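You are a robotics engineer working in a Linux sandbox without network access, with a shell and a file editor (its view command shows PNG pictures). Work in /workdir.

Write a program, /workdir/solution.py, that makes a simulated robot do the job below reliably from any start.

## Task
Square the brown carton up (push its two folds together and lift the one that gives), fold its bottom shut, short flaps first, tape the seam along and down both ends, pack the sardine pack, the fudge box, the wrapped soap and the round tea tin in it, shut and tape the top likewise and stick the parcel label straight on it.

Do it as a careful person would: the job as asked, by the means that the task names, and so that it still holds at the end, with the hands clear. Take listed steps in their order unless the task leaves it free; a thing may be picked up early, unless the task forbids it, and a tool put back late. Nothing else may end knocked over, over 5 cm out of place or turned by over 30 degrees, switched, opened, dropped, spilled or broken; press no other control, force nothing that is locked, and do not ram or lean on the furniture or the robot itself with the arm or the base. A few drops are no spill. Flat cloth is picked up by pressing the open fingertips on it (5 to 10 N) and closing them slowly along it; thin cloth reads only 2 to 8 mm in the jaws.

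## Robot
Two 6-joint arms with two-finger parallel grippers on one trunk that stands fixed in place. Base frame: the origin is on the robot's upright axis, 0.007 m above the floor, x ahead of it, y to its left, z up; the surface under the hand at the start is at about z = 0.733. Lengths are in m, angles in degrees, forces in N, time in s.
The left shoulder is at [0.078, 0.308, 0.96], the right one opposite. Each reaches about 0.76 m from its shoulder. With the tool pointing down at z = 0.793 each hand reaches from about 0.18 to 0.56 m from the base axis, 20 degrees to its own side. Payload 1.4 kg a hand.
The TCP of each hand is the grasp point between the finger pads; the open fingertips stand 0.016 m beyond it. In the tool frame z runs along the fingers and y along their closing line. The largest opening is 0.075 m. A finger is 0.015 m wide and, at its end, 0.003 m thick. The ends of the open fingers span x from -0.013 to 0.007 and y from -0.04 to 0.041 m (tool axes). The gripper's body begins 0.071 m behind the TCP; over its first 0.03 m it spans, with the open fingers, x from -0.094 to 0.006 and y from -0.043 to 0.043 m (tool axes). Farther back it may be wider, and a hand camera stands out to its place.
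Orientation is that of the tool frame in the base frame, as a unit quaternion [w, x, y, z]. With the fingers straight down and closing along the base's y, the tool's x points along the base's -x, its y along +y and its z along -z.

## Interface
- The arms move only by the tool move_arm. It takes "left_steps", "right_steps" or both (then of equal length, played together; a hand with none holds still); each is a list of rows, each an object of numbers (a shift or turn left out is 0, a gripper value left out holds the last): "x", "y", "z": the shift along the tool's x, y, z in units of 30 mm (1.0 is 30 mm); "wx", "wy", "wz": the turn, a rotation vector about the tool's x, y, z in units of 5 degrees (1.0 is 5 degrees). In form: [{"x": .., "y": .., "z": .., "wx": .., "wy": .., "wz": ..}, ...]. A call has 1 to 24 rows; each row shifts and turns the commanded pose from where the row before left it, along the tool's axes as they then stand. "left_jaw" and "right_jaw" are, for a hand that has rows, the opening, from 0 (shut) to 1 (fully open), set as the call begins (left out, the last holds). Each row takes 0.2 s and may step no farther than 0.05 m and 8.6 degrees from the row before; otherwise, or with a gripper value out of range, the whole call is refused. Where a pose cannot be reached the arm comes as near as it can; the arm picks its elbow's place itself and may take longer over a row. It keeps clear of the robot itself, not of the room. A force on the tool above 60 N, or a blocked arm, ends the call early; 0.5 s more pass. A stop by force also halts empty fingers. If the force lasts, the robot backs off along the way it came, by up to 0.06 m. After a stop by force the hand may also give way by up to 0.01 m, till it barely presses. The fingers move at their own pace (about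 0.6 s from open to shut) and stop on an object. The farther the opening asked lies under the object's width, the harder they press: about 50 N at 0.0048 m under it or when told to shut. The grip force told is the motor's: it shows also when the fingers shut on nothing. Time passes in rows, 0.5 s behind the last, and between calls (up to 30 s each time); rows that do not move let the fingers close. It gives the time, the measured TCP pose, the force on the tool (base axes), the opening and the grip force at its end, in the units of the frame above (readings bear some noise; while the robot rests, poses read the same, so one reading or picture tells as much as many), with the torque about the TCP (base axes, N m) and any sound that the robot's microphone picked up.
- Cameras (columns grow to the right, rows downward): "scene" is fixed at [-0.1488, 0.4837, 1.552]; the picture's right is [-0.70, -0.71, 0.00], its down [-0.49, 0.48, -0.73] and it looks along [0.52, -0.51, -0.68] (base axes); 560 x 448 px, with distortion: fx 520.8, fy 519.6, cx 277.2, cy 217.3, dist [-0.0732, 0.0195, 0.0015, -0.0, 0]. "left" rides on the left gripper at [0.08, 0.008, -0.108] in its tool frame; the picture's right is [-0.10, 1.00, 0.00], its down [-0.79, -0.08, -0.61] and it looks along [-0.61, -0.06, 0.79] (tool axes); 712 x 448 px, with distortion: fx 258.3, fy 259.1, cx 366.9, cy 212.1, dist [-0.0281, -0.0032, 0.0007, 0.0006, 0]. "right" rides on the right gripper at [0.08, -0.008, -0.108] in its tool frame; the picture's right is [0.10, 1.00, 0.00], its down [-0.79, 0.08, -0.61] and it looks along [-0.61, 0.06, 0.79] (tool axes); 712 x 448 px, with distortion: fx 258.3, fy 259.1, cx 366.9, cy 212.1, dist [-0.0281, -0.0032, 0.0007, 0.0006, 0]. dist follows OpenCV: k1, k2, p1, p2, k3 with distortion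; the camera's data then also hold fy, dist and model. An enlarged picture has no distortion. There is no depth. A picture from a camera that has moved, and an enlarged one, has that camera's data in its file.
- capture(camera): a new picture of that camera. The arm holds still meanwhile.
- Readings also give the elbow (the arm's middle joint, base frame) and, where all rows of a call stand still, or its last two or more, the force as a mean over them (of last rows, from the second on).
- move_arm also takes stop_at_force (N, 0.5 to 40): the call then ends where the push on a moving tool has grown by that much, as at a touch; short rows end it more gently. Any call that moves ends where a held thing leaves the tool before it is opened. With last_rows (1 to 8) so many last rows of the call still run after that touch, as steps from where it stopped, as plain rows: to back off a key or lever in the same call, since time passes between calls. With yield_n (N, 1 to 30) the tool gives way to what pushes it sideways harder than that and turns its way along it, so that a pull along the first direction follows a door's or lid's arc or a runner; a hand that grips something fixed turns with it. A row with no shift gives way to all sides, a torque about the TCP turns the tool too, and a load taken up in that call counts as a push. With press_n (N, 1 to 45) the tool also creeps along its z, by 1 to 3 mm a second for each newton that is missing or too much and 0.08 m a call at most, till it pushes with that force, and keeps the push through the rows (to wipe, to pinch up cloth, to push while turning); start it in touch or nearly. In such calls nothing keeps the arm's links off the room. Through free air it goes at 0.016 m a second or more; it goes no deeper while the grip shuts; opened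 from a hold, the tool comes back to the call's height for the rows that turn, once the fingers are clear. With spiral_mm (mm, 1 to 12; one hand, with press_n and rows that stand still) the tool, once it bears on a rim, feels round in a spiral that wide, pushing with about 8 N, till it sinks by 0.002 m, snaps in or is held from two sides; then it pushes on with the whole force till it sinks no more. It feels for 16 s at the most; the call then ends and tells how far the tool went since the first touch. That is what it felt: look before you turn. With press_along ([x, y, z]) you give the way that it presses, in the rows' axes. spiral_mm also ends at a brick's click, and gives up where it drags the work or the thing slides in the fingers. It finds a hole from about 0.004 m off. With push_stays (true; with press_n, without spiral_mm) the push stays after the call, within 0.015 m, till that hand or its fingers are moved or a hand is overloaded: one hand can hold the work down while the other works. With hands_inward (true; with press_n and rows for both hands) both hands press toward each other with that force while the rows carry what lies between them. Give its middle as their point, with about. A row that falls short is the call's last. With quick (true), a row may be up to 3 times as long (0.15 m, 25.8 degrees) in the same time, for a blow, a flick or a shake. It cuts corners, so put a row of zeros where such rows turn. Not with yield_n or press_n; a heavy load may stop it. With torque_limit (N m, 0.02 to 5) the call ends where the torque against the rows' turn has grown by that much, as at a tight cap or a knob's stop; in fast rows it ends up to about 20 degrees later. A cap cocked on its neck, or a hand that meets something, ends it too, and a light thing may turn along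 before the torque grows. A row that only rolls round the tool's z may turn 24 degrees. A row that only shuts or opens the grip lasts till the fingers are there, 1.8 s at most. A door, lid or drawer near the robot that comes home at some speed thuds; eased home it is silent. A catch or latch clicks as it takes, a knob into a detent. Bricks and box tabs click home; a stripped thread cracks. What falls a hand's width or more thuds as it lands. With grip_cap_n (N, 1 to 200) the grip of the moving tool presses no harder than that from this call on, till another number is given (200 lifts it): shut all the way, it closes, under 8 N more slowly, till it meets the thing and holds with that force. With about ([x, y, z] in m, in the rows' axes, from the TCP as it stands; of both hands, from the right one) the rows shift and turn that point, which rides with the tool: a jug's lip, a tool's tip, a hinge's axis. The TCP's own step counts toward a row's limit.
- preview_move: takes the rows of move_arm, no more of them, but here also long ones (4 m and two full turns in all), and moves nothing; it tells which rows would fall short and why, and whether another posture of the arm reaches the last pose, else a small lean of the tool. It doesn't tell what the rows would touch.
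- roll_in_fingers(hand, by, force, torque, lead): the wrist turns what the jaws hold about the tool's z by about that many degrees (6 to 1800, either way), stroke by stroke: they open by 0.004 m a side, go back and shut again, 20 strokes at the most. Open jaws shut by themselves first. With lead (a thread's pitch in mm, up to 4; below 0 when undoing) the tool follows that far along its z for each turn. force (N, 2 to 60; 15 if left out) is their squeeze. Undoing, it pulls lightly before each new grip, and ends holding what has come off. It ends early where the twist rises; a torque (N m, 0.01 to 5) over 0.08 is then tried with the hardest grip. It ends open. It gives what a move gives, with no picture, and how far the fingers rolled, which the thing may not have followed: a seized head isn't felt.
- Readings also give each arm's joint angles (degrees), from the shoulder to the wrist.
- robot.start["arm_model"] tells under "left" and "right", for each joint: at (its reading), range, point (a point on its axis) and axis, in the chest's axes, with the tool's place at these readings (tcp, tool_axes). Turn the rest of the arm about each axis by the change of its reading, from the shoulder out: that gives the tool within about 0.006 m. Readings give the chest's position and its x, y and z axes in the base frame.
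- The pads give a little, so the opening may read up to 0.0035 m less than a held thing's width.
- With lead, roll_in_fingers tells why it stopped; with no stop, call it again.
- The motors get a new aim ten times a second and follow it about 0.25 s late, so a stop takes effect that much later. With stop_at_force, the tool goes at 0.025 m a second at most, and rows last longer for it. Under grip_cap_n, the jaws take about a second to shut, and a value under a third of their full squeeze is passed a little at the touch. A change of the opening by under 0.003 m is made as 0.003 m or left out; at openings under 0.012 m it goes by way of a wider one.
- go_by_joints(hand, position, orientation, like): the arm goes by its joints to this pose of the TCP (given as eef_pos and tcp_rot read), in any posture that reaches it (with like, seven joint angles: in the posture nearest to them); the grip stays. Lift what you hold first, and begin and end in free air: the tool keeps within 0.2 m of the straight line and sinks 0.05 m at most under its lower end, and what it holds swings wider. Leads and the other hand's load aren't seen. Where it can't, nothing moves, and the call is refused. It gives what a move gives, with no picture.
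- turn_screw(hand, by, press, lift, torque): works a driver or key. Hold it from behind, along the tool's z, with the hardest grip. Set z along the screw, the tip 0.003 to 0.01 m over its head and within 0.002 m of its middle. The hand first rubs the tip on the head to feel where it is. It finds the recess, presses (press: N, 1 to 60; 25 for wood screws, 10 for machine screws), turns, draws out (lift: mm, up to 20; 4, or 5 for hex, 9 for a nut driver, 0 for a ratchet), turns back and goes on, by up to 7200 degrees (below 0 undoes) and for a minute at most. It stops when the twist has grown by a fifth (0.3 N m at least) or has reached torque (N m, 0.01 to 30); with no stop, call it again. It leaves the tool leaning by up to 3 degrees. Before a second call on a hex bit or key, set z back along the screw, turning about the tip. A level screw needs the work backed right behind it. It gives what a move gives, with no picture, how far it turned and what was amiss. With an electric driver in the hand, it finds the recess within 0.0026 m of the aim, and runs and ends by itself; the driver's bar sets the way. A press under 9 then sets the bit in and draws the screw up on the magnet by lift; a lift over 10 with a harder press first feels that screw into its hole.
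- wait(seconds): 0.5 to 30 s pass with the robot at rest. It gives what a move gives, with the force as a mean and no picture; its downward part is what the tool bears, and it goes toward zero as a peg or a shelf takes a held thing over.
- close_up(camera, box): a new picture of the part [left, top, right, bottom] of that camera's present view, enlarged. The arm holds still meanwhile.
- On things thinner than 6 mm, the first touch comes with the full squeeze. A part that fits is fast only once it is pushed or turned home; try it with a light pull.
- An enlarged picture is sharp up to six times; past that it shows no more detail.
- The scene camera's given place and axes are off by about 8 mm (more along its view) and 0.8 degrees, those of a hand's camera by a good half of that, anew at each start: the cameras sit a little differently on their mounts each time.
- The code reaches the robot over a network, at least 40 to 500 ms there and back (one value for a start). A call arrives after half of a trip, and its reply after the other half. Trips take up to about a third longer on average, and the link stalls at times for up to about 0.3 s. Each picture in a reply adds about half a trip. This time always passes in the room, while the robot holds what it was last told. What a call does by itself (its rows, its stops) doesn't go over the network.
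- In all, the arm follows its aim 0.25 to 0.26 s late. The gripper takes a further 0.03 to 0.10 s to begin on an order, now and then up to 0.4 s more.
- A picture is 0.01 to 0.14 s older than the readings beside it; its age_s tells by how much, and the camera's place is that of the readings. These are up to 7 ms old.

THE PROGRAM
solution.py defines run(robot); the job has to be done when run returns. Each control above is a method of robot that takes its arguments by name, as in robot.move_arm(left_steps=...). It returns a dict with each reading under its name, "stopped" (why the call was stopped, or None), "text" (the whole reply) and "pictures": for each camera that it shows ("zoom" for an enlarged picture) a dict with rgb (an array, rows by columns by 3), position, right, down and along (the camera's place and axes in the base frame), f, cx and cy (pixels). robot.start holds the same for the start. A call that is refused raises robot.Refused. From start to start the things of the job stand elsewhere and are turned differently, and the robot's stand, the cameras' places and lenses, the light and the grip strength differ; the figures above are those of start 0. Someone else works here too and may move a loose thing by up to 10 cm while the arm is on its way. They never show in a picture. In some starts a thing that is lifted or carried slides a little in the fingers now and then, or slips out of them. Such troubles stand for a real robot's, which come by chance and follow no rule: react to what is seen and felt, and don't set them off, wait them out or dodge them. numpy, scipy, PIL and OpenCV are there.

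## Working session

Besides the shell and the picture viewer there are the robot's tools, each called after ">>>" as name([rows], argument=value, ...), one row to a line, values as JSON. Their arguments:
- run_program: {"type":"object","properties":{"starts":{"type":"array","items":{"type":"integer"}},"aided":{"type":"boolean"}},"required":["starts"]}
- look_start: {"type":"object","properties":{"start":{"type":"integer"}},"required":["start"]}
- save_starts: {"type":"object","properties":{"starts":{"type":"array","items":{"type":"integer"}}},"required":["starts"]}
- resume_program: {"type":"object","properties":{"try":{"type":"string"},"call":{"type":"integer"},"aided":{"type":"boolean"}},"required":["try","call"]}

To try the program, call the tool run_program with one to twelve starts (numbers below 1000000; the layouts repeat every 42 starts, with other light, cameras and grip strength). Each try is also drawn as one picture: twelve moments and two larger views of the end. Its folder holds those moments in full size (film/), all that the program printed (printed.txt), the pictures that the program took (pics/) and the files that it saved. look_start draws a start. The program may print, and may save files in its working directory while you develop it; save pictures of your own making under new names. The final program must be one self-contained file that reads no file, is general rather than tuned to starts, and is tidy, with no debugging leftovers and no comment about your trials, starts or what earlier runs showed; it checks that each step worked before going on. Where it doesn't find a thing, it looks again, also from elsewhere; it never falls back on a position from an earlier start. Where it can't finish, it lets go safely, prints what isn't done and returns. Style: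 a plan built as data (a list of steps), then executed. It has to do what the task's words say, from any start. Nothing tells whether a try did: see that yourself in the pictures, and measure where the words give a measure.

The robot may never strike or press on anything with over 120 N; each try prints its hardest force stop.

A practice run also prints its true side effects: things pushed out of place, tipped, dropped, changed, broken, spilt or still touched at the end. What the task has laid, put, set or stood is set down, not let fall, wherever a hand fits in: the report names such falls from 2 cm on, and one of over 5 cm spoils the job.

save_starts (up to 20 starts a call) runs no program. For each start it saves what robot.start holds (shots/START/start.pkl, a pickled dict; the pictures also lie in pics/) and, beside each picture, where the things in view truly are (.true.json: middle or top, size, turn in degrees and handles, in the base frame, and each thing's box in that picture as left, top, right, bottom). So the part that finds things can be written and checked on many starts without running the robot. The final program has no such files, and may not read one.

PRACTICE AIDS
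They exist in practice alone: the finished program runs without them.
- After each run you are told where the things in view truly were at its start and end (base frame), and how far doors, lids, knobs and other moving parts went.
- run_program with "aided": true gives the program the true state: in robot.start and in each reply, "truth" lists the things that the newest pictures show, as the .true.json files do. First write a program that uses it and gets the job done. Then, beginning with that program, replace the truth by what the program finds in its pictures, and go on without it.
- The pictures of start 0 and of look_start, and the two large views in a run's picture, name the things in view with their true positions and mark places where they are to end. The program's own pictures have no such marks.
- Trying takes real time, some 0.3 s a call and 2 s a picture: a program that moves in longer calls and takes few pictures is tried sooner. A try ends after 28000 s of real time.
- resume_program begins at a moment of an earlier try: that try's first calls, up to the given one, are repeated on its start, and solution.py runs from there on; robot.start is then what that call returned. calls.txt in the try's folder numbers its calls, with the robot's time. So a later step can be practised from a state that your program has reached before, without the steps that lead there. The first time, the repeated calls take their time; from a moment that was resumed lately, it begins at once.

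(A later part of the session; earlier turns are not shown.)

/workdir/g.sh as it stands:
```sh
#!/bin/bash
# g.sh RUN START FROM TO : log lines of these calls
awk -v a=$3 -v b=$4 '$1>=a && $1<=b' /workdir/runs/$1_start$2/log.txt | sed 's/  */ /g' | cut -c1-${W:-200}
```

```bash
cd /workdir; W=220 ./g.sh 128 68 20 200 | head -90; cat runs/128_start68/read.txt | head -40
```

```text
46 trim [3 0 1 -25 -38 -52 -1 0 8 -3 -0 -1 0 0 -0 4 -11 2 -1 -1 -4 21 -10 -38 -1 -1 0 -5 2 -0 -0 -1 0 -6 -8 -0 1 2 -1 4 -4 6] table 739 chi [1 1 1 0 5 4 3 2 2 1 7 2 2 6 2 1 2 1 4 1 0 3] 22
46 seen feeder 0.72/0.72 694 [629 79 75] -23 ERR [5 -4 -1] -0.1 []
46 seen tape gun 0.63/0.63 1321 [648 -681 28] -2 ERR [4 -3 -2] 0.2 []
46 seen sardine pack 0.61/0.61 240 [365 168 13] 53 ERR [4 -0 -1] -0.7 [-0.05]
46 seen fudge box 0.88/0.88 726 [429 -32 19] 170 ERR [4 -3 -1] -0.2 [-0.03]
46 seen wrapped soap 0.75/0.75 263 [510 103 14] 44 ERR [4 -4 -1] 0 [-0.03]
46 seen tea tin 0.67/0.72 171 [513 243 20] 148 ERR [6 -2 0] -0 [-0.08]
46 STEP 1 calibrate | sim 87 wall 185 cpu 28
49 clear fold 132 132
49 STEP 2 clear_fold | sim 87 wall 200 cpu 29
52 pick fudge box ((r 0.1))
58 seen fudge box 0.83/0.91 133 [428 -31 19] 169 ERR [3 -2 -1] -0.5 [-0.03]
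62 gripped fudge box 50 48 7.3
63 lifted 50 7.5
66 held fudge box 0.911 135 [3 -1 1] [0 1 -0] (ERR [2 -0 -0])
66 put fudge box ((r 0)) [350 25 757]
71 down 16 [-1 0 -6] [0 1 0]
72 down 0 [3 1 0] [0 -0 0]
77 seen fudge box 0.85/0.92 115 [350 23 18] -179 ERR [3 -1 -2] -0.4 [-0.03]
80 opening spot [0.43 -0.24 80] True
83 seen carton 0.83/0.83 429 [483 -253 88] yaw 132 roll 90 pitch 0 c 2 top [-0 0 0 1] bot [-0 0 0 1] ERR [1 -2 -2] -0.5 [0 -0 0 0 1 -0 0 0 1]
83 opening cost 130
83 nudge [13.6] -5.59 right 2.94 [473 -207] 110
88 table felt (([4 -1 -4] [2 -1 -7]))
89 push 12 [2 -1 -1] [0 -0 -1]
91 push 13 [-5 3 -2] [-2 1 1]
93 push 12 [-6 0 -2] [-3 1 2]
94 push 12 [-6 -0 -1] [-2 0 2]
95 push 11 [-6 -1 -1] [-2 0 2]
96 push 11 [-5 -1 0] [-3 1 3]
102 seen carton 0.82/0.82 415 [511 -198 89] yaw 104 roll 90 pitch 1 c 3 top [1 0 0 2] bot [-3 0 1 1] ERR [2 -2 -1] -0.1 [1 1 0 0 2 -3 0 1 1]
102 opening cost 17.2
102 nudge [4.53] -2 right 0.0947 [529 -164] 81.9
107 table felt (([1 2 -1] [0 0 -4]))
108 push 5 [-0 1 -1] [0 -0 -0]
110 push 5 [-4 7 -1] [-0 1 -1]
112 push 5 [-8 5 -1] [-1 1 0]
114 push 5 [-6 7 -1] [-1 0 0]
115 push 4 [-7 3 -0] [-1 -0 1]
117 push 3 [-4 5 1] [-1 -0 2]
122 seen carton 0.82/0.82 406 [544 -170 88] yaw 82 roll 90 pitch 0 c 3 top [-0 -1 0 2] bot [-1 1 1 1] ERR [1 -4 -2] -0.2 [1 -0 -1 0 2 -1 1 1 1]
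122 opening cost 1.94
122 STEP 3 lay_handy | sim 226 wall 316 cpu 41
128 seen carton 0.82/0.82 409 [544 -170 87] yaw 82 roll 89 pitch 0 c 3 top [-1 -1 0 3] bot [-1 1 1 1] ERR [1 -4 -3] -0.2 [1 -1 -1 0 3 -1 1 1 1]
128 folds ((left 3.2 margin 46 lack [0.4 0.5 0.6 0.6 0.6 0.6 0.6 0.6 0.6 0.6 0] q [-26 51 2 -9 -16 -60]) (r 0.5))
135 seen carton 0.80/0.80 306 [545 -169 88] yaw 82 roll 89 pitch 0 c 3 top [0 0 0 3] bot [-1 1 2 -1] ERR [2 -3 -2] -0.3 [1 0 0 0 3 -1 1 2 -2]
137 table felt (([-10 -2 -23] [1 -2 -5]) ([3 0 -2] [1 0 -4]))
137 FAILED open_up a fingertip met something above the table (open_up:378 break_open:237 seat_tips:218 feel_table:109)
140 at failure TRUE [544 -166 90] yaw 82 roll 90 pitch 0 c 2 top [0 -0 0 0] bot [0 -0 0 0]
151 seen carton 0.82/0.82 437 [545 -168 92] yaw 82 roll 90 pitch 1 c 2 top [0 -0 0 2] bot [-2 1 2 -0] ERR [1 -2 2] -0.1 [0 0 -0 0 2 -2 1 2 -0]
154 clear fold 0.491 0.479
154 STEP 2 clear_fold | sim 264 wall 363 cpu 46
157 opening spot [0.43 -0.24 80] False
157 pick wrapped soap ((l 1.3))
163 seen wrapped soap 0.81/0.81 104 [509 105 14] 44 ERR [3 -2 -1] 0 [-0.04]
169 gripped wrapped soap 50 49 12.1
170 lifted 50 13
173 held wrapped soap 0.793 74 [0 1 -2] [0 4 -0] (ERR [2 0 1])
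173 put wrapped soap ((l 0)) [475 175 753]
177 down 16 [2 0 -1] [-0 0 2]
178 down 0 [2 1 -1] [0 0 -1]
183 seen wrapped soap 0.83/0.83 83 [475 173 15] 135 ERR [4 -0 -0] -0.1 [-0.04]
185 STEP 3 lay_handy | sim 313 wall 409 cpu 49
191 seen carton 0.82/0.82 439 [545 -168 91] yaw 82 roll 90 pitch 1 c 3 top [0 -0 0 2] bot [-2 1 2 0] ERR [2 -2 1] -0.2 [1 0 -0 0 2 -2 1 2 0]
191 folds ((left 3.18 margin 46 lack [0.4 0.6 0.6 0.6 0.6 0.6 0.6 0.6 0.6 0.6 0] q [-26 51 2 -9 -16 -60]) (r 0.5))
198 seen carton 0.80/0.80 308 [544 -168 91] yaw 82 roll 89 pitch 1 c 3 top [1 1 1 2] bot [-1 2 2 -1] ERR [1 -2 1] -0.2 [1 1 1 1 2 -1 2 2 -1]
200 table felt (([-9 -1 -24] [1 -2 -5]) ([2 -0 -2] [0 0 -4]))
200 FAILED open_up a fingertip met something above the table (open_up:378 break_open:237 seat_tips:218 feel_table:109)
1 l [297 26 1060] q [56 4 86 62 98 -28] F [2 0 -3] w 75.0 0 r [336 -206 955] q [16 14 95 71 90 16] F [0 0 0] w 75.0 0
2 l [298 27 1060] q [56 4 86 62 98 -28] F [0 0 -3] w 75.0 0 r [324 -372 993] q [-49 -1 124 69 41 96] F [2 -4 1] w 75.0 0
3 l [298 27 1060] q [56 4 86 62 98 -28] F [0 1 -4] w 75.0 0 r [322 -383 996] q [-52 -2 125 69 39 100] F [3 -6 2] w 75.0 0
8 l [510 -72 976] q [39 41 58 45 73 -82] F [-11 6 -4] w 75.0 0 r [323 -383 996] q [-52 -2 125 69 38 101] F [1 -5 2] w 75.0 0
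10 l [361 -191 1002] q [72 45 56 43 125 -83] F [-2 12 -2] w 75.0 0 r [323 -383 996] q [-52 -2 125 69 38 101] F [2 -4 1] w 75.0 0
12 l [375 -201 903] q [71 55 62 25 128 -63] F [0 0 3] w 75.0 0 r [323 -383 996] q [-52 -2 125 69 38 101] F [2 -6 1] w 75.0 0
14 l [452 -133 901] q [53 36 98 -6 93 -98] F [6 -8 -2] w 75.0 0 r [323 -383 996] q [-52 -2 125 69 38 101] F [3 -5 1] w 75.0 0
16 l [379 -222 913] q [58 49 60 32 102 65] F [-6 12 -2] w 75.0 0 r [323 -383 996] q [-52 -2 125 69 38 101] F [2 -6 1] w 75.0 0
17 l [379 -236 926] q [59 50 55 37 103 88] F [-7 13 -1] w 75.0 0 r [323 -383 996] q [-52 -2 125 69 38 101] F [2 -6 1] w 75.0 0
19 l [319 -219 971] q [64 38 65 42 106 93] F [6 -11 1] w 75.0 0 r [323 -383 996] q [-52 -2 125 69 38 101] F [3 -6 2] w 75.0 0
21 l [443 -64 945] q [28 34 97 6 47 94] F [9 -4 -1] w 75.0 0 r [323 -383 996] q [-52 -2 125 69 38 101] F [2 -6 2] w 75.0 0
23 l [500 -44 936] q [21 51 73 22 32 93] F [-12 2 0] w 75.0 0 r [323 -383 996] q [-52 -2 125 69 38 101] F [3 -5 1] w 75.0 0
25 l [296 30 1058] q [56 4 86 63 98 -26] F [4 -5 5] w 75.0 0 r [323 -383 996] q [-52 -2 125 69 38 101] F [2 -5 1] w 75.0 0
26 l [296 32 1058] q [56 4 86 63 98 -27] F [5 -4 4] w 75.0 0 r [341 -436 983] q [-57 6 124 52 33 86] F [0 6 0] w 75.0 0
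28 l [296 32 1058] q [56 4 86 63 98 -27] F [4 -6 4] w 75.0 0 r [312 -467 933] q [-65 33 110 70 28 35] F [0 7 1] w 75.0 0
30 l [296 32 1058] q [56 4 86 63 98 -27] F [5 -4 4] w 75.0 0 r [515 -238 906] q [9 36 73 65 108 97] F [-10 -4 -2] w 75.0 0
32 l [296 32 1058] q [56 4 86 63 98 -27] F [4 -6 4] w 75.0 0 r [322 -234 986] q [29 -9 114 57 120 20] F [4 2 3] w 75.0 0
34 l [296 32 1058] q [56 4 86 63 98 -27] F [5 -5 4] w 75.0 0 r [362 -251 919] q [4 -27 157 5 95 98] F [4 1 2] w 75.0 0
36 l [296 32 1058] q [56 4 86 63 98 -27] F [4 -5 4] w 75.0 0 r [356 -277 922] q [28 -16 150 2 126 -40] F [-3 -5 -1] w 75.0 0
37 l [296 32 1058] q [56 4 86 63 98 -27] F [6 -5 4] w 75.0 0 r [369 -247 922] q [39 -2 150 1 139 -101] F [0 0 3] w 75.0 0
39 l [296 32 1058] q [56 4 86 63 98 -27] F [4 -5 3] w 75.0 0 r [513 -342 919] q [-2 42 61 72 86 -65] F [-13 0 -4] w 75.0 0
41 l [296 32 1058] q [56 4 86 63 98 -27] F [5 -5 4] w 75.0 0 r [450 -456 934] q [-28 29 79 67 60 -89] F [9 -5 2] w 75.0 0
43 l [296 32 1058] q [56 4 86 63 98 -27] F [4 -5 4] w 75.0 0 r [329 -371 995] q [-45 7 112 70 44 47] F [3 -4 1] w 75.0 0
44 l [296 32 1058] q [56 4 86 63 98 -27] F [5 -5 4] w 75.0 0 r [321 -380 998] q [-52 -2 125 70 38 100] F [3 -6 1] w 75.0 0
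53 l [357 162 985] q [-1 16 102 70 48 66] F [1 0 2] w 75.0 0 r [321 -380 998] q [-52 -2 126 70 38 101] F [3 -5 0] w 75.0 0
54 l [402 245 990] q [-19 20 107 73 31 97] F [0 -1 3] w 75.0 0 r [321 -380 998] q [-52 -2 126 70 38 101] F [3 -6 0] w 75.0 0
55 l [402 245 990] q [-19 20 108 73 31 98] F [-1 -2 1] w 75.0 0 r [424 -26 831] q [33 54 60 65 89 45] F [-11 -6 0] w 71.9 0
56 l [402 245 990] q [-19 20 108 73 31 98] F [-1 -1 3] w 75.0 0 r [424 -28 832] q [32 54 60 66 89 44] F [5 4 -1] w 71.9 0
59 l [402 245 990] q [-19 20 108 73 31 98] F [0 -2 2] w 75.0 0 r [420 -27 797] q [33 56 64 60 88 46] F [2 1 2] w 71.9 0
60 l [402 245 990] q [-19 20 108 73 31 98] F [0 -2 2] w 75.0 0 r [423 -28 795] q [32 56 65 58 89 45] F [6 4 0] w 71.9 0
61 l [402 245 990] q [-19 20 108 73 31 98] F [0 -1 2] w 75.0 0 r [422 -26 763] q [33 59 67 53 89 45] F [0 1 3] w 71.9 0
62 l [402 245 990] q [-19 20 108 73 31 98] F [0 -2 1] w 75.0 0 r [423 -26 763] q [33 59 67 54 89 46] F [-1 -1 1] w 49.7 7
63 l [402 245 990] q [-19 20 108 73 31 98] F [0 -1 2] w 75.0 0 r [424 -27 824] q [32 55 60 64 89 45] F [-1 0 -5] w 49.7 8
67 l [309 323 960] q [-44 11 127 83 38 108] F [3 3 -2] w 75.0 0 r [422 -28 824] q [32 55 60 65 89 45] F [0 0 -5] w 49.7 7
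68 l [308 322 960] q [-44 11 127 83 38 108] F [4 3 -2] w 75.0 0 r [346 28 816] q [45 49 72 58 90 48] F [9 9 -3] w 49.7 7
69 l [308 322 960] q [-44 11 127 83 38 108] F [3 3 -1] w 75.0 0 r [345 29 817] q [45 49 73 57 90 47] F [9 9 -3] w 49.7 7
70 l [308 322 960] q [-44 11 127 83 38 108] F [3 3 -1] w 75.0 0 r [345 30 825] q [45 48 73 57 89 47] F [8 9 -3] w 49.7 7
71 l [308 322 960] q [-44 11 127 83 38 108] F [4 4 -1] w 75.0 0 r [347 29 786] q [45 51 77 50 90 48] F [1 0 2] w 49.7 7
72 l [308 322 960] q [-44 11 127 83 38 108] F [4 4 -1] w 75.0 0 r [343 28 764] q [45 52 79 47 89 47] F [0 0 2] w 49.7 7
73 l [308 322 960] q [-44 11 127 83 38 108] F [3 3 -1] w 75.0 0 r [343 28 764] q [45 52 79 46 89 46] F [-1 -1 1] w 49.5 6
```

```bash
cd /workdir; awk '$1>=128 && $1<=140' runs/128_start68/read.txt; ls runs/128_start68 | head -80 | tr '\n' ' '; cat p/job.py; cat sh.py
```

```text
129 l [529 -16 781] q [26 52 92 -8 76 57] F [-7 4 3] w 0.0 45 r [406 -366 1006] q [-40 17 110 64 26 93] F [1 1 -3] w 0.0 45
130 l [531 -16 782] q [26 52 92 -8 76 57] F [-5 3 3] w 0.0 45 r [486 -485 799] q [-34 57 67 53 50 -36] F [-9 6 2] w 0.0 45
131 l [531 -16 782] q [26 52 92 -8 76 57] F [-5 4 3] w 0.0 46 r [486 -488 797] q [-34 57 67 53 50 -38] F [-10 8 1] w 0.0 45
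132 l [529 -18 783] q [26 52 92 -8 76 58] F [5 -1 -3] w 0.0 45 r [484 -488 795] q [-35 58 66 54 50 -39] F [-10 8 0] w 0.0 45
136 l [536 -28 772] q [28 54 90 -11 78 59] F [-16 7 11] w 0.0 45 r [485 -473 765] q [-33 59 71 46 49 -37] F [0 -1 3] w 0.0 45
137 l [536 -27 766] q [28 55 91 -12 80 57] F [-14 7 20] w 0.0 46 r [484 -477 756] q [-33 60 71 45 50 -37] F [0 0 9] w 0.0 45
calls.txt ck0046.pkl ck0049.pkl ck0122.pkl ck0154.pkl ck0185.pkl ck0217.pkl ck0220.pkl ck0251.pkl ck0254.pkl ck0285.pkl ck0288.pkl ck0321.pkl ck0324.pkl film film.png log.txt o006_001_carton.jpg o006_002_leaflet.jpg o046_003_carton.jpg o046_004_carton.jpg o046_005_carton.jpg o046_006_carton.jpg o046_007_carton.jpg o046_008_carton.jpg o046_009_carton.jpg o046_010_carton.jpg o046_011_carton.jpg o046_012_carton.jpg o046_013_carton.jpg o046_014_carton.jpg o046_015_carton.jpg o046_016_carton.jpg o046_017_carton.jpg o046_018_carton.jpg o046_019_carton.jpg o046_020_carton.jpg o046_021_carton.jpg o046_022_carton.jpg o046_023_carton.jpg o046_024_carton.jpg o046_025_feeder.jpg o046_026_tapegun.jpg o046_027_sardinepack.jpg o046_028_fudgebox.jpg o046_029_wrappedsoap.jpg o046_030_teatin.jpg o058_031_fudgebox.jpg o066_032_fudgebox.jpg o077_033_fudgebox.jpg o083_034_carton.jpg o102_035_carton.jpg o122_036_carton.jpg o128_037_carton.jpg o135_038_carton.jpg o151_039_carton.jpg o163_040_wrappedsoap.jpg o173_041_wrappedsoap.jpg o183_042_wrappedsoap.jpg o191_043_carton.jpg o198_044_carton.jpg o214_045_carton.jpg o226_046_carton.jpg o232_047_carton.jpg o248_048_carton.jpg o260_049_carton.jpg o266_050_carton.jpg o282_051_carton.jpg o294_052_carton.jpg o302_053_carton.jpg o318_054_carton.jpg o330_055_carton.jpg o337_056_carton.jpg o353_057_carton.jpg pics printed.txt read.txt shot004.pkl shot005.pkl shot006.pkl from labeller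 import *

# ---------------------------------------------------------------- the plan

# A step also counts as failed if things lie so oddly that a reckoning has no answer.
MISHAPS = Failed, ArithmeticError, LookupError, TypeError, ValueError


class Job(Labeller):
    """Carries out the steps, and gets over mishaps."""

    def carefully(self, action, *arguments):
        """Do something that may fail without ending the job."""
        try:
            action(*arguments)
        except MISHAPS as failure:
            print(f"  And {failure}.")
            log("  AND" if isinstance(failure, Failed) else "CRASH", failure)  #D

    def set_down(self):
        """If the hands carry the carton, lower it onto the table."""
        carriers = [side for side in SIDES if self.load[side].weight and not self.load[side].name]
        if carriers:
            landed = resting(self.carton, self.table)
            down, self.things["carton"] = landed.pose @ inv(self.carton.pose), landed
            self.load.update({side: Load() for side in carriers})
            self.move({side: down @ self.hand(side) for side in carriers}, 0.04, push=self.push)

    def draw_back(self, side):
        """Let go of all but what the hand is meant to carry, and raise it a little."""
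        load = self.load[side] = self.load[side]._replace(point=TIP)
        if load.name in SQUEEZE and self.opening(side) < 0.012:
            fallen = stances(load.name, self.table)[0]._replace(form=load.thing.form)
            self.things[load.name] = fallen._replace(pose=ground(self.hand(side) @ load.thing.pose, 0) @ fallen.pose)
            self.load[side] = Load()
        self.ease(side)
        if not load.name and 0.001 < self.opening(side) < 0.07:
            self.grip(side, max(0.04, self.opening(side) + 0.015))
        self.move({side: self.drawn_back(side, self.hand(side), 0.05)}, 0.08)

    def recover(self):
        """After a mishap: free both hands, take them away, and see how the carton stands and where a fallen gun lies."""
        self.carefully(self.wait, 2)
        fallen = self.load["right"].weight and self.load["right"].name in ("tape gun", None) and self.opening("right") < 0.012
        self.carefully(self.set_down)
        for side in sorted(SIDES, key=lambda side: not self.load[side].name):
            self.carefully(self.draw_back, side)
        if self.home:
            for side in SIDES + SIDES[:1]:
                self.carefully(self.step_back, side)
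            self.carefully(self.find_carton)
        if fallen:
            self.carefully(self.find_gun)

    def put_away(self, side):
        """Set down what the hand still holds."""
        load = self.load[side]
        if load.name == "tape gun":
            self.return_gun(0)
        elif load.name == "label":
            self.lay_label(0)
        elif load.name:
            self.check_held(side)
            load = self.load[side]
            good = load.thing._replace(pose=ground(self.hand(side), self.table) @ load.grip @ load.thing.pose)
            self.put(side, self.setting_down(load.name, good))
        self.step_back(side)

    def carry_out(self, plan):
        """Gives the steps that could not be done."""
        n, failures = 0, [0] * len(plan)
        n = peek("start") or 0  #D
        while n < len(plan) and max(failures) < TRIES:
            step = plan[n]
            try:
                self.review()
                for side in SIDES:
                    if self.load[side].name in GOODS:
                        self.put_away(side)
                step.action(self, failures[n], *step.arguments)
                self.wariness *= not failures[n]
                n += 1
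                if peek("checkpoint", self, n, step.action.__name__): return []  #D
            except MISHAPS as failure:
                print(f"Could not {step.what}: {failure}.")
                if peek("failed", self, n, step.action.__name__, failure): return []  #D
                failures[n] += 1
                self.recover()
                n -= step.back * (failures[n] < TRIES)
        for side in SIDES if self.home else ():
            self.carefully(self.put_away, side)
        return plan[n:]


# A step is passed over if its result holds already. When it fails, the work goes on so many steps further back.
Step = namedtuple("Step", "what action arguments back", defaults=((), 0))
TRIES = 6

PLAN = [
    Step("find the things", Job.calibrate),
    Step("lay the tape gun clear of the flat carton", Job.clear_fold),
    Step("lay the flat carton handy", Job.lay_handy),
    Step("open the carton and stand it up", Job.open_up, back=2),
    Step("square the carton", Job.square, back=1),
    Step("crease the short bottom flaps", Job.crease_short, ["bottom"]),
    Step("set the carton handy for folding", Job.set_handy, [2.5], back=1),
    Step("fold the short bottom flaps", Job.fold_short, ["bottom"], back=2),
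    Step("fold the long bottom flaps", Job.fold_long, ["bottom"], back=2),
    Step("set the carton handy for taping", Job.set_for_taping, ["bottom"], back=1),
    Step("tape the bottom", Job.tape, ["bottom"], back=1),
    Step("put the tape gun back", Job.return_gun),
    Step("turn the carton over", Job.turn_over),
    *[Step(f"pack the {name}", Job.pack, [name]) for name in GOODS],
    Step("set the carton handy for folding", Job.set_handy),
    Step("crease the short top flaps", Job.crease_short, ["top"], back=1),
    Step("fold the short top flaps", Job.fold_short, ["top"], back=2),
    Step("fold the long top flaps", Job.fold_long, ["top"], back=3),
    Step("set the carton handy for taping", Job.set_for_taping, ["top"], back=1),
    Step("tape the top", Job.tape, ["top"], back=1),
    Step("put the tape gun back", Job.return_gun),
    Step("take the label", Job.take_label),
    Step("lay the label on the carton", Job.lay_label, back=1),
    Step("press the label down", Job.press_label),
]


def run(robot):
    left = Job(robot).carry_out(PLAN)
    print("Not done: " + "; ".join(step.what for step in left) + "." if left else "The parcel is packed, taped and labelled.")
# sh.py RUN START cols scale n... : tile shots (n) or overlays (oN) to v/a.png
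import sys,glob,pickle,cv2,numpy as np
from PIL import Image
R=f'/workdir/runs/{sys.argv[1]}_start{sys.argv[2]}'; cols=int(sys.argv[3]); scale=float(sys.argv[4]); I=[]
for n in sys.argv[5:]:
    if n[0]=='o': I+=[np.array(Image.open(sorted(glob.glob(f'{R}/o{int(n[1:]):03d}_*'))[-1]))]
    else:
        p=pickle.load(open(f'{R}/shot{int(n):03d}.pkl','rb'))['pic']['rgb'].copy(); cv2.putText(p,n,(5,25),0,.8,(255,255,255),2); I.append(p)
I=[cv2.resize(i,None,fx=scale,fy=scale,interpolation=cv2.INTER_AREA) for i in I]
h=max(i.shape[0] for i in I); w=max(i.shape[1] for i in I); S=np.zeros((h*(-(-len(I)//cols)),w*cols,3),np.uint8)
for n,i in enumerate(I): S[n//cols*h:n//cols*h+i.shape[0],n%cols*w:n%cols*w+i.shape[1]]=i
Image.fromarray(S).save('/workdir/v/a.png')
```

```bash
cd /workdir; cat p/planner.py p/arms.py
```

```text
from rig import *

# ---------------------------------------------------------------- planning moves

# One moment of a move: a pose for each candidate, the jaws' opening, the solids to keep off,
# those that the fingertips may touch, balls that cover what is held, and the other arm's joints.
Stage = namedtuple("Stage", "poses opening solids touched held other", defaults=((), np.zeros((0, 4)), None))
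Choice = namedtuple("Choice", "cost side poses index")

# A hand's tips, the corners of its body and its camera.
HAND_ENDS = np.vstack([[*TIP, 0], hand_parts(0)[2], hand_parts(0)[4][-1]])


def tool_turns():
    """An even spread of tool orientations, from level to straight down."""
    n = np.arange(160) + 0.5
    z = 0.05 - 1.05 * n / len(n)
    ways = np.c_[np.sqrt(1 - z * z) * np.cos(2.39996 * n), np.sqrt(1 - z * z) * np.sin(2.39996 * n), z]
    return (axes(ways, X)[:, None] @ rot(Z, np.arange(0, 360, 20))).reshape(-1, 3, 3)


ANY_TURN = tool_turns()


def tip_at(point, R):
    """Tool poses that put the fingertips at the point."""
    return pose(point - R @ TIP, R)


def balls_round(solids, frame):
    """Balls that roughly cover solids, in the given frame."""
    balls = []
    for solid in moved(inv(frame), solids):
        r = max(min(solid.half), 0.008)
        inside = np.maximum(np.array(solid.half) - r, 0) * (1 if solid.sides == 4 else 0.8)
        centres = grid(*[np.linspace(-h, h, int(2 * h / (r + 0.025)) + 2) if h > 0.005 else [0] for h in inside])
        balls.append(np.c_[apply(solid.pose, centres), np.full(len(centres), r)])
    return np.concatenate(balls)


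def viewpoints(side, target, distances, elevations):
    """Tool poses whose camera sees the target just beyond the fingertips."""
    far, around, down, roll = grid(distances, range(0, 360, 15), elevations, range(0, 360, 20)).T
    looking = rot(Z, around) @ rot(Y, down + 90)
    return pose(target - far[:, None] * looking[:, :, 2], looking @ rot(Z, roll) @ rot(X, -18)) @ inv(MOUNT[side])


def stacked(stages):
    return np.array(np.broadcast_arrays(*[np.reshape(stage.poses, (-1, 4, 4)) for stage in stages]))


def cheapest(choices):
    return min(choices, key=lambda choice: choice[0])


class Planner(Rig):
    """Knows where the things are, and finds postures and ways that keep off them."""

    def __init__(self, robot):
        super().__init__(robot)
        self.table, self.things = 0.74, {}

    def solids(self, *but):
        return [solid for name, thing in self.things.items() if name not in but for solid in shape(name, thing)]

    def cramp(self, side, Q, stage, room=None):
        """How much each ball of the arm lacks of its clearance at each joint vector: 0 for nothing, 1 at a touch.

        The robot keeps clear of itself by its readings, so there has to be room by those, too."""
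        hand = np.vstack(hand_parts(stage.opening) + [stage.held])
        (centres, radii), as_read = self.arms[side].balls(Q, hand), AS_READ[side].balls(Q - self.arms[side].offsets, hand)[0]
        behind = np.ones(len(radii))
        behind[:len(hand)] = np.r_[TIP[2] - hand[:len(hand) - len(stage.held), 2], np.full(len(stage.held), 0.009)]
        want = np.clip(0.3 * behind, 0.004, 0.022) if room is None else np.full(len(radii), room)
        firm = (behind > 0.01) | (room is not None)
        lack = np.maximum(1 - (centres[..., 2] - radii - self.table - 1.5 * (room or 0)) / want, 0) * firm
        lack = np.maximum(lack, 1.2 - (off_trunk(as_read, radii) - 0.4 * (room or 0) - self.wariness) / 0.024)
        flat = centres.reshape(-1, len(radii), 3)
        middles = flat.mean(0)
        sweep = np.linalg.norm(flat - middles, axis=2).max(0) + radii + want
        for solids, counted in ((stage.solids, True), (stage.touched, firm)):
            for solid in solids:
                near = np.flatnonzero((distance(middles, solid) < sweep) & counted)
                if len(near):
                    lack[..., near] = np.maximum(lack[..., near], 1 - (distance(centres[..., near, :], solid) - radii[near]) / want[near])
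        big = np.flatnonzero((radii > 0.0075) | (behind < 0.005))
        own = big[big < len(hand)]
        upper = carry(self.arms[side].frames(Q)[1], np.outer([0, 0.06, 0.12, 0.18], [0, 0, 1, 0]))
        for others, size in ((upper, 0.045), (SHOULDER[side] + POLE, 0.062)):
            apart = np.linalg.norm(centres[..., own, None, :] - others[..., None, :, :], axis=-1).min(-1) - radii[own] - size
            lack[..., own] = np.maximum(lack[..., own], 1.5 - (apart - self.wariness) / 0.03)
        if stage.other is not None:
            other = OTHER[side]
            theirs = np.vstack(hand_parts(self.opening(other)) + [self.load[other].balls])
            for mine, arm, q in ((centres, self.arms[other], stage.other), (as_read, AS_READ[other], stage.other - self.arms[other].offsets)):
                others, sizes = arm.balls(q, theirs)
                mine, others = mine[..., big, :], np.vstack([others, SHOULDER[other] + POLE])
                reach, sizes = (r + 0.008 * (r > 0.033) for r in (radii[big], np.r_[sizes, [0.056] * len(POLE)]))
                apart = np.sqrt(np.maximum((mine ** 2).sum(-1)[..., None] + (others ** 2).sum(-1) - 2 * mine @ others.T, 0))
                lack[..., big] = np.maximum(lack[..., big], 1 - ((apart - sizes).min(-1) - reach - self.wariness) / (0.03 + min(room or 0, 0.03)))
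        return lack

    def rate(self, side, stages, prefer=0.0, stay=0.01, slack=np.inf):
        """What each candidate costs in reach and clearance; those that cannot come within slack of the best get no cost."""
        Q, margin = self.arms[side].inverse(stacked(stages))
        margin = np.minimum(margin, 84 - np.degrees(np.abs(Q[..., 4]))).min(0)
        cost = prefer + 2 * np.maximum(0, 1 - margin / 20) ** 2 + (12 - margin) * (margin < 2) + stay * ((Q[0] - self.aim[side]) ** 2).sum(-1)
        cost = cost + 10 * (np.abs(np.diff(Q, axis=0)) > 2.2).any((0, 2))
        order, total = np.argsort(cost), np.full(len(cost), np.inf)
        for first in range(0, min(len(order), 1500), 150):
            batch = order[first:first + 150]
            if first and cost[batch[0]] > min(total.min() + slack, cost.min() + 10):
                break
            lack = np.array([self.cramp(side, q[batch], stage).max(-1) for q, stage in zip(Q, stages)])
            total[batch] = cost[batch] + 4 * lack.max(0) ** 2
            if total[batch].min() == total.min():  #D
                n = total[batch].argmin()  #D
                self.why = (side, round(total.min(), 2), "margin", round(margin[batch[n]]), "lack", lack[:, n].round(1), "q", np.degrees(Q[0, batch[n]]).round())  #D
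        return total

    def choose(self, side, stages, prefer=0.0, stay=0.01):
        """The candidate that is best within reach and clear of things at all stages."""
        total = self.rate(side, stages, prefer, stay, -0.2)
        WHYS[total.min()] = self.why  #D
        return Choice(total.min(), side, stacked(stages)[:, total.argmin()], total.argmin())

    def route(self, side, goal, stage):
        """Joint vectors, a row apart, along a smooth way to the goal that keeps off everything. A heavy load is kept low."""
        start, chance = self.aim[side], np.random.default_rng(int(10 * self.reply["time"]))

        def ways(bows, count):
            u = (0.5 - 0.5 * np.cos(np.linspace(0, math.pi, count)))[:, None]
            return start + u * (goal - start) + np.hstack([9 * u * (1 - u) ** 3, 16 * (u - u * u) ** 2, 9 * u ** 3 * (1 - u)]) @ bows

        ends = self.cramp(side, np.array([start, goal]), stage, 0.03)
        ends = np.maximum(ends, np.minimum(0.3, ends.max(1, keepdims=True)))
        places = self.arms[side].forward(np.array([start, goal]))[:, :3, 3]

        def costs(bows):
            Q = ways(bows, 26)[:, 1:-1]
            passed = self.arms[side].forward(Q)[..., None, :3, 3] - places
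            away, lofty = np.linalg.norm(passed, axis=-1), np.maximum(passed[..., 2].min(-1) - 0.06, 0).max(-1) * (self.load[side].weight > 2)
            lack = np.maximum(self.cramp(side, Q, stage, 0.03) - (ends * np.clip(1.1 - away[..., None] / 0.15, 0, 1)).max(-2), 0).max(-1)
            low = np.minimum(np.maximum(self.arms[side].limits()[0] + 0.1, [-3, -1.3, -1.2, -3, -1.3, -3]), np.minimum(start, goal))
            high = np.maximum(np.minimum(self.arms[side].limits()[1] - 0.1, [3, 3, 3, 3, 1.3, 3]), np.maximum(start, goal))
            beyond = np.maximum(0, np.maximum(low - Q, Q - high)).sum((1, 2))
            beyond += 10 * np.maximum(0, min(0.06, outreach(start), outreach(goal)) - outreach(Q)).sum(1)
            length = np.linalg.norm(np.diff(Q, axis=1) * [1, 1, 1, 0.5, 0.5, 0.3], axis=2).sum(1)
            return 5 * (lack ** 2).sum(1) + 20 * beyond + 3 * lofty, length, lack.max(1)

        raised = np.array([[0, -0.3, 0, 0.3, 0, 0], [0, 0, -0.3, 0.3, 0, 0], [0, -0.3, -0.1, 0, 0, 0], [0, -0.3, 0.15, 0, 0, 0]])
        bows = np.concatenate([np.zeros((1, 3, 6))] + [raised[:, None] * np.array(shares)[:, None] * size for size in (0.4, 1, 1.8)
                                                       for shares in ((1, 0, 0), (0, 0, 1), (0.8, 0, 0.8))])
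        for width in (0.3, 0.2, 0.4, 0.15, 0.3, 0.1, 0.15, 0.07, 0.05, 0.03):
            harm, length, worst = costs(bows)
            order = np.argsort(harm + length)
            best = bows[order[0]]
            if harm[order[0]] < 0.1:
                break
            noise = chance.normal(size=(50, 3, 6)) * width * chance.uniform(0.1, 1, (50, 3, 1))
            bows = np.concatenate([bows[order[:5]], bows[order[np.arange(50) % 5]] * chance.uniform(0.8, 1.1, (50, 1, 1)) + noise])
        if harm[order[0]] > 0.3:  #D
            log("   route", side, "harm", harm[order[0]], "worst", worst[order[0]], "ends", ends, "length", length[order[0]])  #D
        if worst[order[0]] > 0.9:
            raise Failed(f"the {side} arm has no free way")
        Q = ways(best, 100)
        far, turned = gap(self.arms[side].forward(Q[:-1]), self.arms[side].forward(Q[1:]))
        rows = np.r_[0, np.cumsum(np.max([far / 0.04, turned / 7, np.abs(np.diff(Q, axis=0)).max(1) / 0.17], 0))]
        at = np.linspace(0, rows[-1], int(rows[-1]) + 2)[1:]
        return np.transpose([np.interp(np.r_[at[:-1], rows[-1] - min(0.3, 0.3 * rows[-1]), rows[-1]], rows, column) for column in Q.T])

    def go(self, side, goal, opening=None, but=()):
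        """Take a hand through free air to a pose."""
        widest = max(self.opening(side), opening or 0)
        stage = Stage(goal, widest, self.solids(*but), (), self.load[side].balls, self.joints(OTHER[side]))
        self.bias[side] = np.zeros(6)
        self.play({side: self.route(side, self.arms[side].inverse(goal)[0], stage)}, jaws=None if opening is None else {side: opening})
        if not self.load[side].weight:
            self.learn_friction(side)

    def drawn_back(self, side, start, up):
        """A pose this much higher that the hand can go straight to. It may swing outwards to ease the wrist. A flap that it holds down is no hindrance."""
        x, y, swing = grid(*[(-0.06, -0.03, 0, 0.03, 0.06)] * 2, (0, 0.15, 0.3)).T
        turns = expm(np.outer(swing, unit(np.cross(start[:3, 3] - SHOULDER[side], Z))))
        goals, balls = tip_at(apply(start, TIP) + np.c_[x, y, 0 * x + up], turns @ start[:3, :3]), np.vstack(hand_parts(self.opening(side))[:2])
        solids = [solid for solid in self.solids() if abs(solid.pose[2, 1]) < 0.6 or (distance(carry(start, balls), solid) - balls[:, 3]).min() > 0.006]
        stages = [Stage(blend(start, goals, share), self.opening(side), (), solids, self.load[side].balls, self.joints(OTHER[side])) for share in (0.3, 0.6, 1)]
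        return self.choose(side, stages, 8 * np.hypot(x, y) + 4 * swing).poses[-1]

    def nearness(self, side, Q, points):
        """How near the arm comes to the points, at one joint vector or many."""
        return KDTree(points).query(self.arms[side].balls(Q, HAND_ENDS)[0])[0].min(-1)

    def lookout(self, side, target, far=0.42, aside=0.3, keep_off=None):
        """Take a hand out of the other's way, and away from any points given, to where its camera sees the target."""
        poses = viewpoints(side, target, far * np.array([0.7, 0.85, 1, 1.15, 1.3]), (35, 45, 55, 65, 75))
        eyes = (poses @ MOUNT[side])[:, :3, 3] - target
        prefer = (30 * (np.linalg.norm(eyes, axis=1) - far) ** 2 + 4 * (unit(eyes)[:, 2] - 0.75) ** 2
                  + 60 * np.maximum(0, aside - SIGN[side] * (poses[:, 1, 3] - target[1])) ** 2
                  + 200 * np.maximum(0, self.table + 0.24 - poses[:, 2, 3]) ** 2 + 200 * np.maximum(0, 0.15 - poses[:, 0, 3]) ** 2)
        Q, margin = self.arms[side].inverse(poses)
        fair = margin > min(0, margin.max() - 5)
        poses, prefer = poses[fair], prefer[fair]
        parts = self.arms[side].balls(Q[fair], hand_parts(0)[3])[0] - target
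        prefer += np.maximum(0, 1 - np.linalg.norm(np.cross(parts, unit(self.scene["position"] - target)), axis=2) / 0.2).mean(1) * 3
        if keep_off is not None:
            prefer += (np.maximum(0, 0.2 - self.nearness(side, Q[fair], keep_off)) / 0.04) ** 2
        stage = Stage(poses, OPEN, self.solids(), (), self.load[side].balls, self.joints(OTHER[side]))
        self.go(side, self.choose(side, [stage], prefer, 0.03).poses[0])
from geometry import *

# ---------------------------------------------------------------- the robot's build

SIDES = ("left", "right")
SIGN = {"left": 1.0, "right": -1.0}
OTHER = {"left": "right", "right": "left"}

# Joint vectors are in radians: base yaw, three pitches, wrist yaw, roll; all right-handed,
# and zero with the upper arm upright and the rest pointing ahead.
UPPER, FORE, FORE_UP, WRIST, HAND, HAND_SIDE = 0.264, 0.245, 0.06, 0.074, 0.1663, 0.044
LINKS = pose([[0, 0, 0], [0.02, 0, 0], [0, 0, UPPER], [FORE, 0, FORE_UP], [WRIST, 0, 0], [0, 0, 0]])
JOINT_AXES = (2, 1, 1, 1, 2, 0)
TOOL = pose([HAND, 0, -HAND_SIDE], np.column_stack([-Z, Y, X]))
SHOULDER = {side: np.array([0.06, 0.3 * SIGN[side], 0.96]) for side in SIDES}
LOW = {"left": np.radians([-173, -88, -88, -88, -88, -118]), "right": np.radians([-148, -88, -88, -88, -88, -118])}
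HIGH = {"left": np.radians([148, 118, 85, 88, 88, 118]), "right": np.radians([173, 118, 85, 88, 88, 118])}
STIFFNESS = np.array([80.0, 80, 80, 10, 10, 10])
FRICTION = np.radians([0.4, 1.0, 1.0, 1.2, 1.2, 1.2])
MOUNT = {side: pose([0.08, 0.008 * s, -0.108], axes([-0.61, -0.06 * s, 0.79], [-0.1 * s, 1, 0])) for side, s in SIGN.items()}
TRUE_AT = np.radians([0, 10, 16, 64, 0, 0])
TIP = np.array([-0.003, 0.0, 0.016])
ARM_BALLS = {1: np.array([(0, 0, 0.065, 0.042), (0, 0, 0.13, 0.042), (0, 0, 0.2, 0.042)]),
             2: np.array([(0, 0, 0, 0.055), (0.06, 0, 0.06, 0.045), (0.12, 0, 0.06, 0.038), (0.18, 0, 0.06, 0.038), (0.02, 0, 0.045, 0.08)]),
             3: np.array([(0, 0, 0, 0.045), (0.03, 0, 0.05, 0.035), (0.074, 0, 0.06, 0.037)])}
POLE = np.outer([-0.09, -0.04, 0.02], Z)
TRUNK = [Solid(pose([0, 0, 0.82]), (0.165, 0.42, 0.036)), Solid(pose([-0.05, 0, 1.2]), (0.05, 0.1, 0.4))]


def hand_parts(opening):
    """Balls (x, y, z, radius) in the tool frame that cover the two fingers, the body, the motor and the camera."""
    finger = []
    for s in (0.0, 0.2, 0.45, 0.7, 0.95):
        r = 0.0015 + 0.011 * s
        finger += [(x, opening / 2 + r, 0.0145 - 0.078 * s, r) for x in np.linspace(0.005 - r, r - 0.010 - 0.078 * s, 2 + (s > 0.5))]
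    return [np.array(finger), np.array(finger) * [1, -1, 1, 1],
            grid((-0.008, -0.044, -0.080), (-0.029, 0.029), [-0.085], [0.016]),
            grid([-0.044], [0], (-0.12, -0.15, -0.175), [0.032]),
            np.vstack([grid((0.005, 0.023, 0.041, 0.059), [0], [-0.122], [0.008]), (0.088, 0, -0.118, 0.018)])]


def carry(T, balls):
    """Centres of balls that ride on one pose or many."""
    return balls[:, :3] @ np.swapaxes(T[..., :3, :3], -1, -2) + T[..., None, :3, 3]


def outreach(q):
    """How far the wrist's middle is ahead of the arm's upright axis. Near that, the robot loses track of the posture."""
    pitches = np.cumsum(q[..., 1:4], -1)
    return 0.02 + np.sin(pitches) @ [UPPER, FORE_UP, 0] + np.cos(pitches) @ [0, FORE, WRIST]


class Arm:
    """An arm's geometry. Its trim holds the offsets of its joints, and nudges of its camera and of its stand.

    The stand is placed so that the offsets leave the TCP where it is read in the posture TRUE_AT.
    Joint vectors, poses and trims may be single or come in arrays."""

    def __init__(self, side, trim=np.zeros(18)):
        self.side, self.offsets, self.mount = side, trim[..., :6], MOUNT[side] @ nudge(trim[..., 6:12])
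        self.stand = pose(SHOULDER[side])
        read, bare = (self.forward(q)[..., :3, 3] for q in (TRUE_AT, TRUE_AT + self.offsets))
        self.stand = pose(read) @ nudge(trim[..., 12:]) @ pose(-bare) @ self.stand

    def frames(self, q):
        """Frames of the six links and of the tool."""
        q = np.asarray(q)
        T, frames, cos, sin = self.stand, [], np.cos(q), np.sin(q)
        for n, k in enumerate(JOINT_AXES):
            M = LINKS[n] + np.zeros(q.shape[:-1] + (1, 1))
            i, j = (k + 1) % 3, (k + 2) % 3
            M[..., i, i], M[..., j, j], M[..., j, i], M[..., i, j] = cos[..., n], cos[..., n], sin[..., n], -sin[..., n]
            T = T @ M
            frames.append(T)
        return frames + [T @ TOOL]

    def forward(self, q):
        return self.frames(q)[-1]

    def jacobian(self, q, point):
        """How a point of the tool shifts with each joint."""
        frames = self.frames(q)
        w = np.stack([F[..., :3, k] for F, k in zip(frames, JOINT_AXES)], -1)
        return np.cross(w, apply(frames[-1], point)[..., None] - np.stack([F[..., :3, 3] for F in frames[:6]], -1), axis=-2)

    def inverse(self, T):
        """Joints for tool poses, and their least margin to a limit in degrees (below 0: out of reach)."""
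        T = inv(self.stand) @ T
        x, y, z = (np.moveaxis(T[..., :3, k], -1, 0) for k in range(3))
        w = np.moveaxis(apply(T, [-HAND_SIDE, 0, -HAND]), -1, 0)
        q1 = np.arctan2(w[1], w[0])
        c, s = np.cos(q1), np.sin(q1)
        pitch = np.arctan2(-z[2], c * z[0] + s * z[1])
        q5 = np.arcsin(np.clip(c * z[1] - s * z[0], -1, 1))
        r = np.hypot(w[0], w[1]) - 0.02 - WRIST * np.cos(pitch)
        h = w[2] + WRIST * np.sin(pitch)
        fore, d = math.hypot(FORE, FORE_UP), np.hypot(r, h)
        bend = np.arccos(np.clip((d * d - UPPER ** 2 - fore ** 2) / (2 * UPPER * fore), -1, 1))
        q2 = np.arctan2(r, h) - np.arctan2(fore * np.sin(bend), UPPER + fore * np.cos(bend))
        q3 = bend - math.pi / 2 + math.atan2(FORE_UP, FORE)
        q4 = wrap(pitch - q2 - q3, 2 * math.pi)
        up = np.array([c * np.sin(pitch), s * np.sin(pitch), np.cos(pitch)])
        q = np.stack([q1, q2, q3, q4, q5, np.arctan2((up * y).sum(0), -(up * x).sum(0))], -1)
        low, high = self.limits()
        return q, np.minimum(np.degrees(np.minimum(q - low, high - q).min(-1)), 500 * np.minimum(UPPER + fore - d, outreach(q) - 0.03))

    def limits(self):
        return LOW[self.side] + np.maximum(self.offsets, 0), HIGH[self.side] + np.minimum(self.offsets, 0)

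    def balls(self, q, hand):
        """Centres and radii of the balls that cover the arm, after those of its hand."""
        frames = self.frames(q)
        groups = [(frames[6], hand)] + [(frames[k], balls) for k, balls in ARM_BALLS.items()]
        return np.concatenate([carry(*group) for group in groups], -2), np.concatenate([balls[:, 3] for _, balls in groups])

    def lumps(self, q, opening, own_camera):
        """Convex groups of balls that hide things from a camera."""
        frames = self.frames(q)
        parts = hand_parts(opening)
        parts[:3] = [part * [1, 1, 1, 0] + np.c_[0 * r, 0.3 * r * np.sign(part[:, 1]), 0 * r, 1.3 * r] for part in parts[:3] for r in [part[:, 3]]]
        groups = [(frames[6], part) for part in parts[:4 if own_camera else 5]]
        groups += [(frames[0], np.array([(0, 0, -0.1, 0.05), (0.01, 0, 0, 0.055)])), (frames[2], ARM_BALLS[2][:4]),
                   (frames[1], np.array([(0, 0, 0, 0.045), (0, 0, UPPER, 0.045)])), (frames[3], ARM_BALLS[3])]
        return [(carry(*group), group[1][:, 3] + (0.003 if own_camera else 0.01)) for group in groups]


AS_READ = {side: Arm(side) for side in SIDES}


def off_trunk(centres, radii):
    """How far each ball is from the trunk."""
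    return np.min([distance(centres, solid) for solid in TRUNK], 0) - radii


def admissible(side, Q, opening):
    """The nearest joint vectors that the robot will take as a command."""
    for _ in range(2):
        room = off_trunk(*AS_READ[side].balls(Q[:, None] + 0.001 * np.eye(7, 6), np.vstack(hand_parts(opening)))).min(-1)
        slope = (room[:, :6] - room[:, 6:]) / 0.001
        Q = Q + slope * np.clip(0.006 - room[:, 6:], 0, 0.02) / ((slope ** 2).sum(1, keepdims=True) + 0.001)
    least = np.maximum(LOW[side], np.radians([-180, -90, -74, -90, -86, -120]))
    return np.clip(Q, least + 0.02, HIGH[side] - [0.02, 0.02, 0.02, 0.02, 0.05, 0.02])
```

```bash
cd /workdir; python3 sh.py 128 68 1 1.0 o135; python3 -c "
from PIL import Image; print(Image.open('v/a.png').size)"; grep -n "leaflet" runs/128_start68/log.txt | head; tail -30 runs/128_start68/printed.txt | cut -c1-250
```

```text
(1984, 448)
3:6   seen leaflet 0.65/0.80 103 [804 -174 -5] -9
Could not open the carton and stand it up: a fingertip met something above the table.
Could not open the carton and stand it up: a fingertip met something above the table.
Could not open the carton and stand it up: a fingertip met something above the table.
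Could not open the carton and stand it up: a fingertip met something above the table.
Could not open the carton and stand it up: a fingertip met something above the table.
Could not open the carton and stand it up: a fingertip met something above the table.
```

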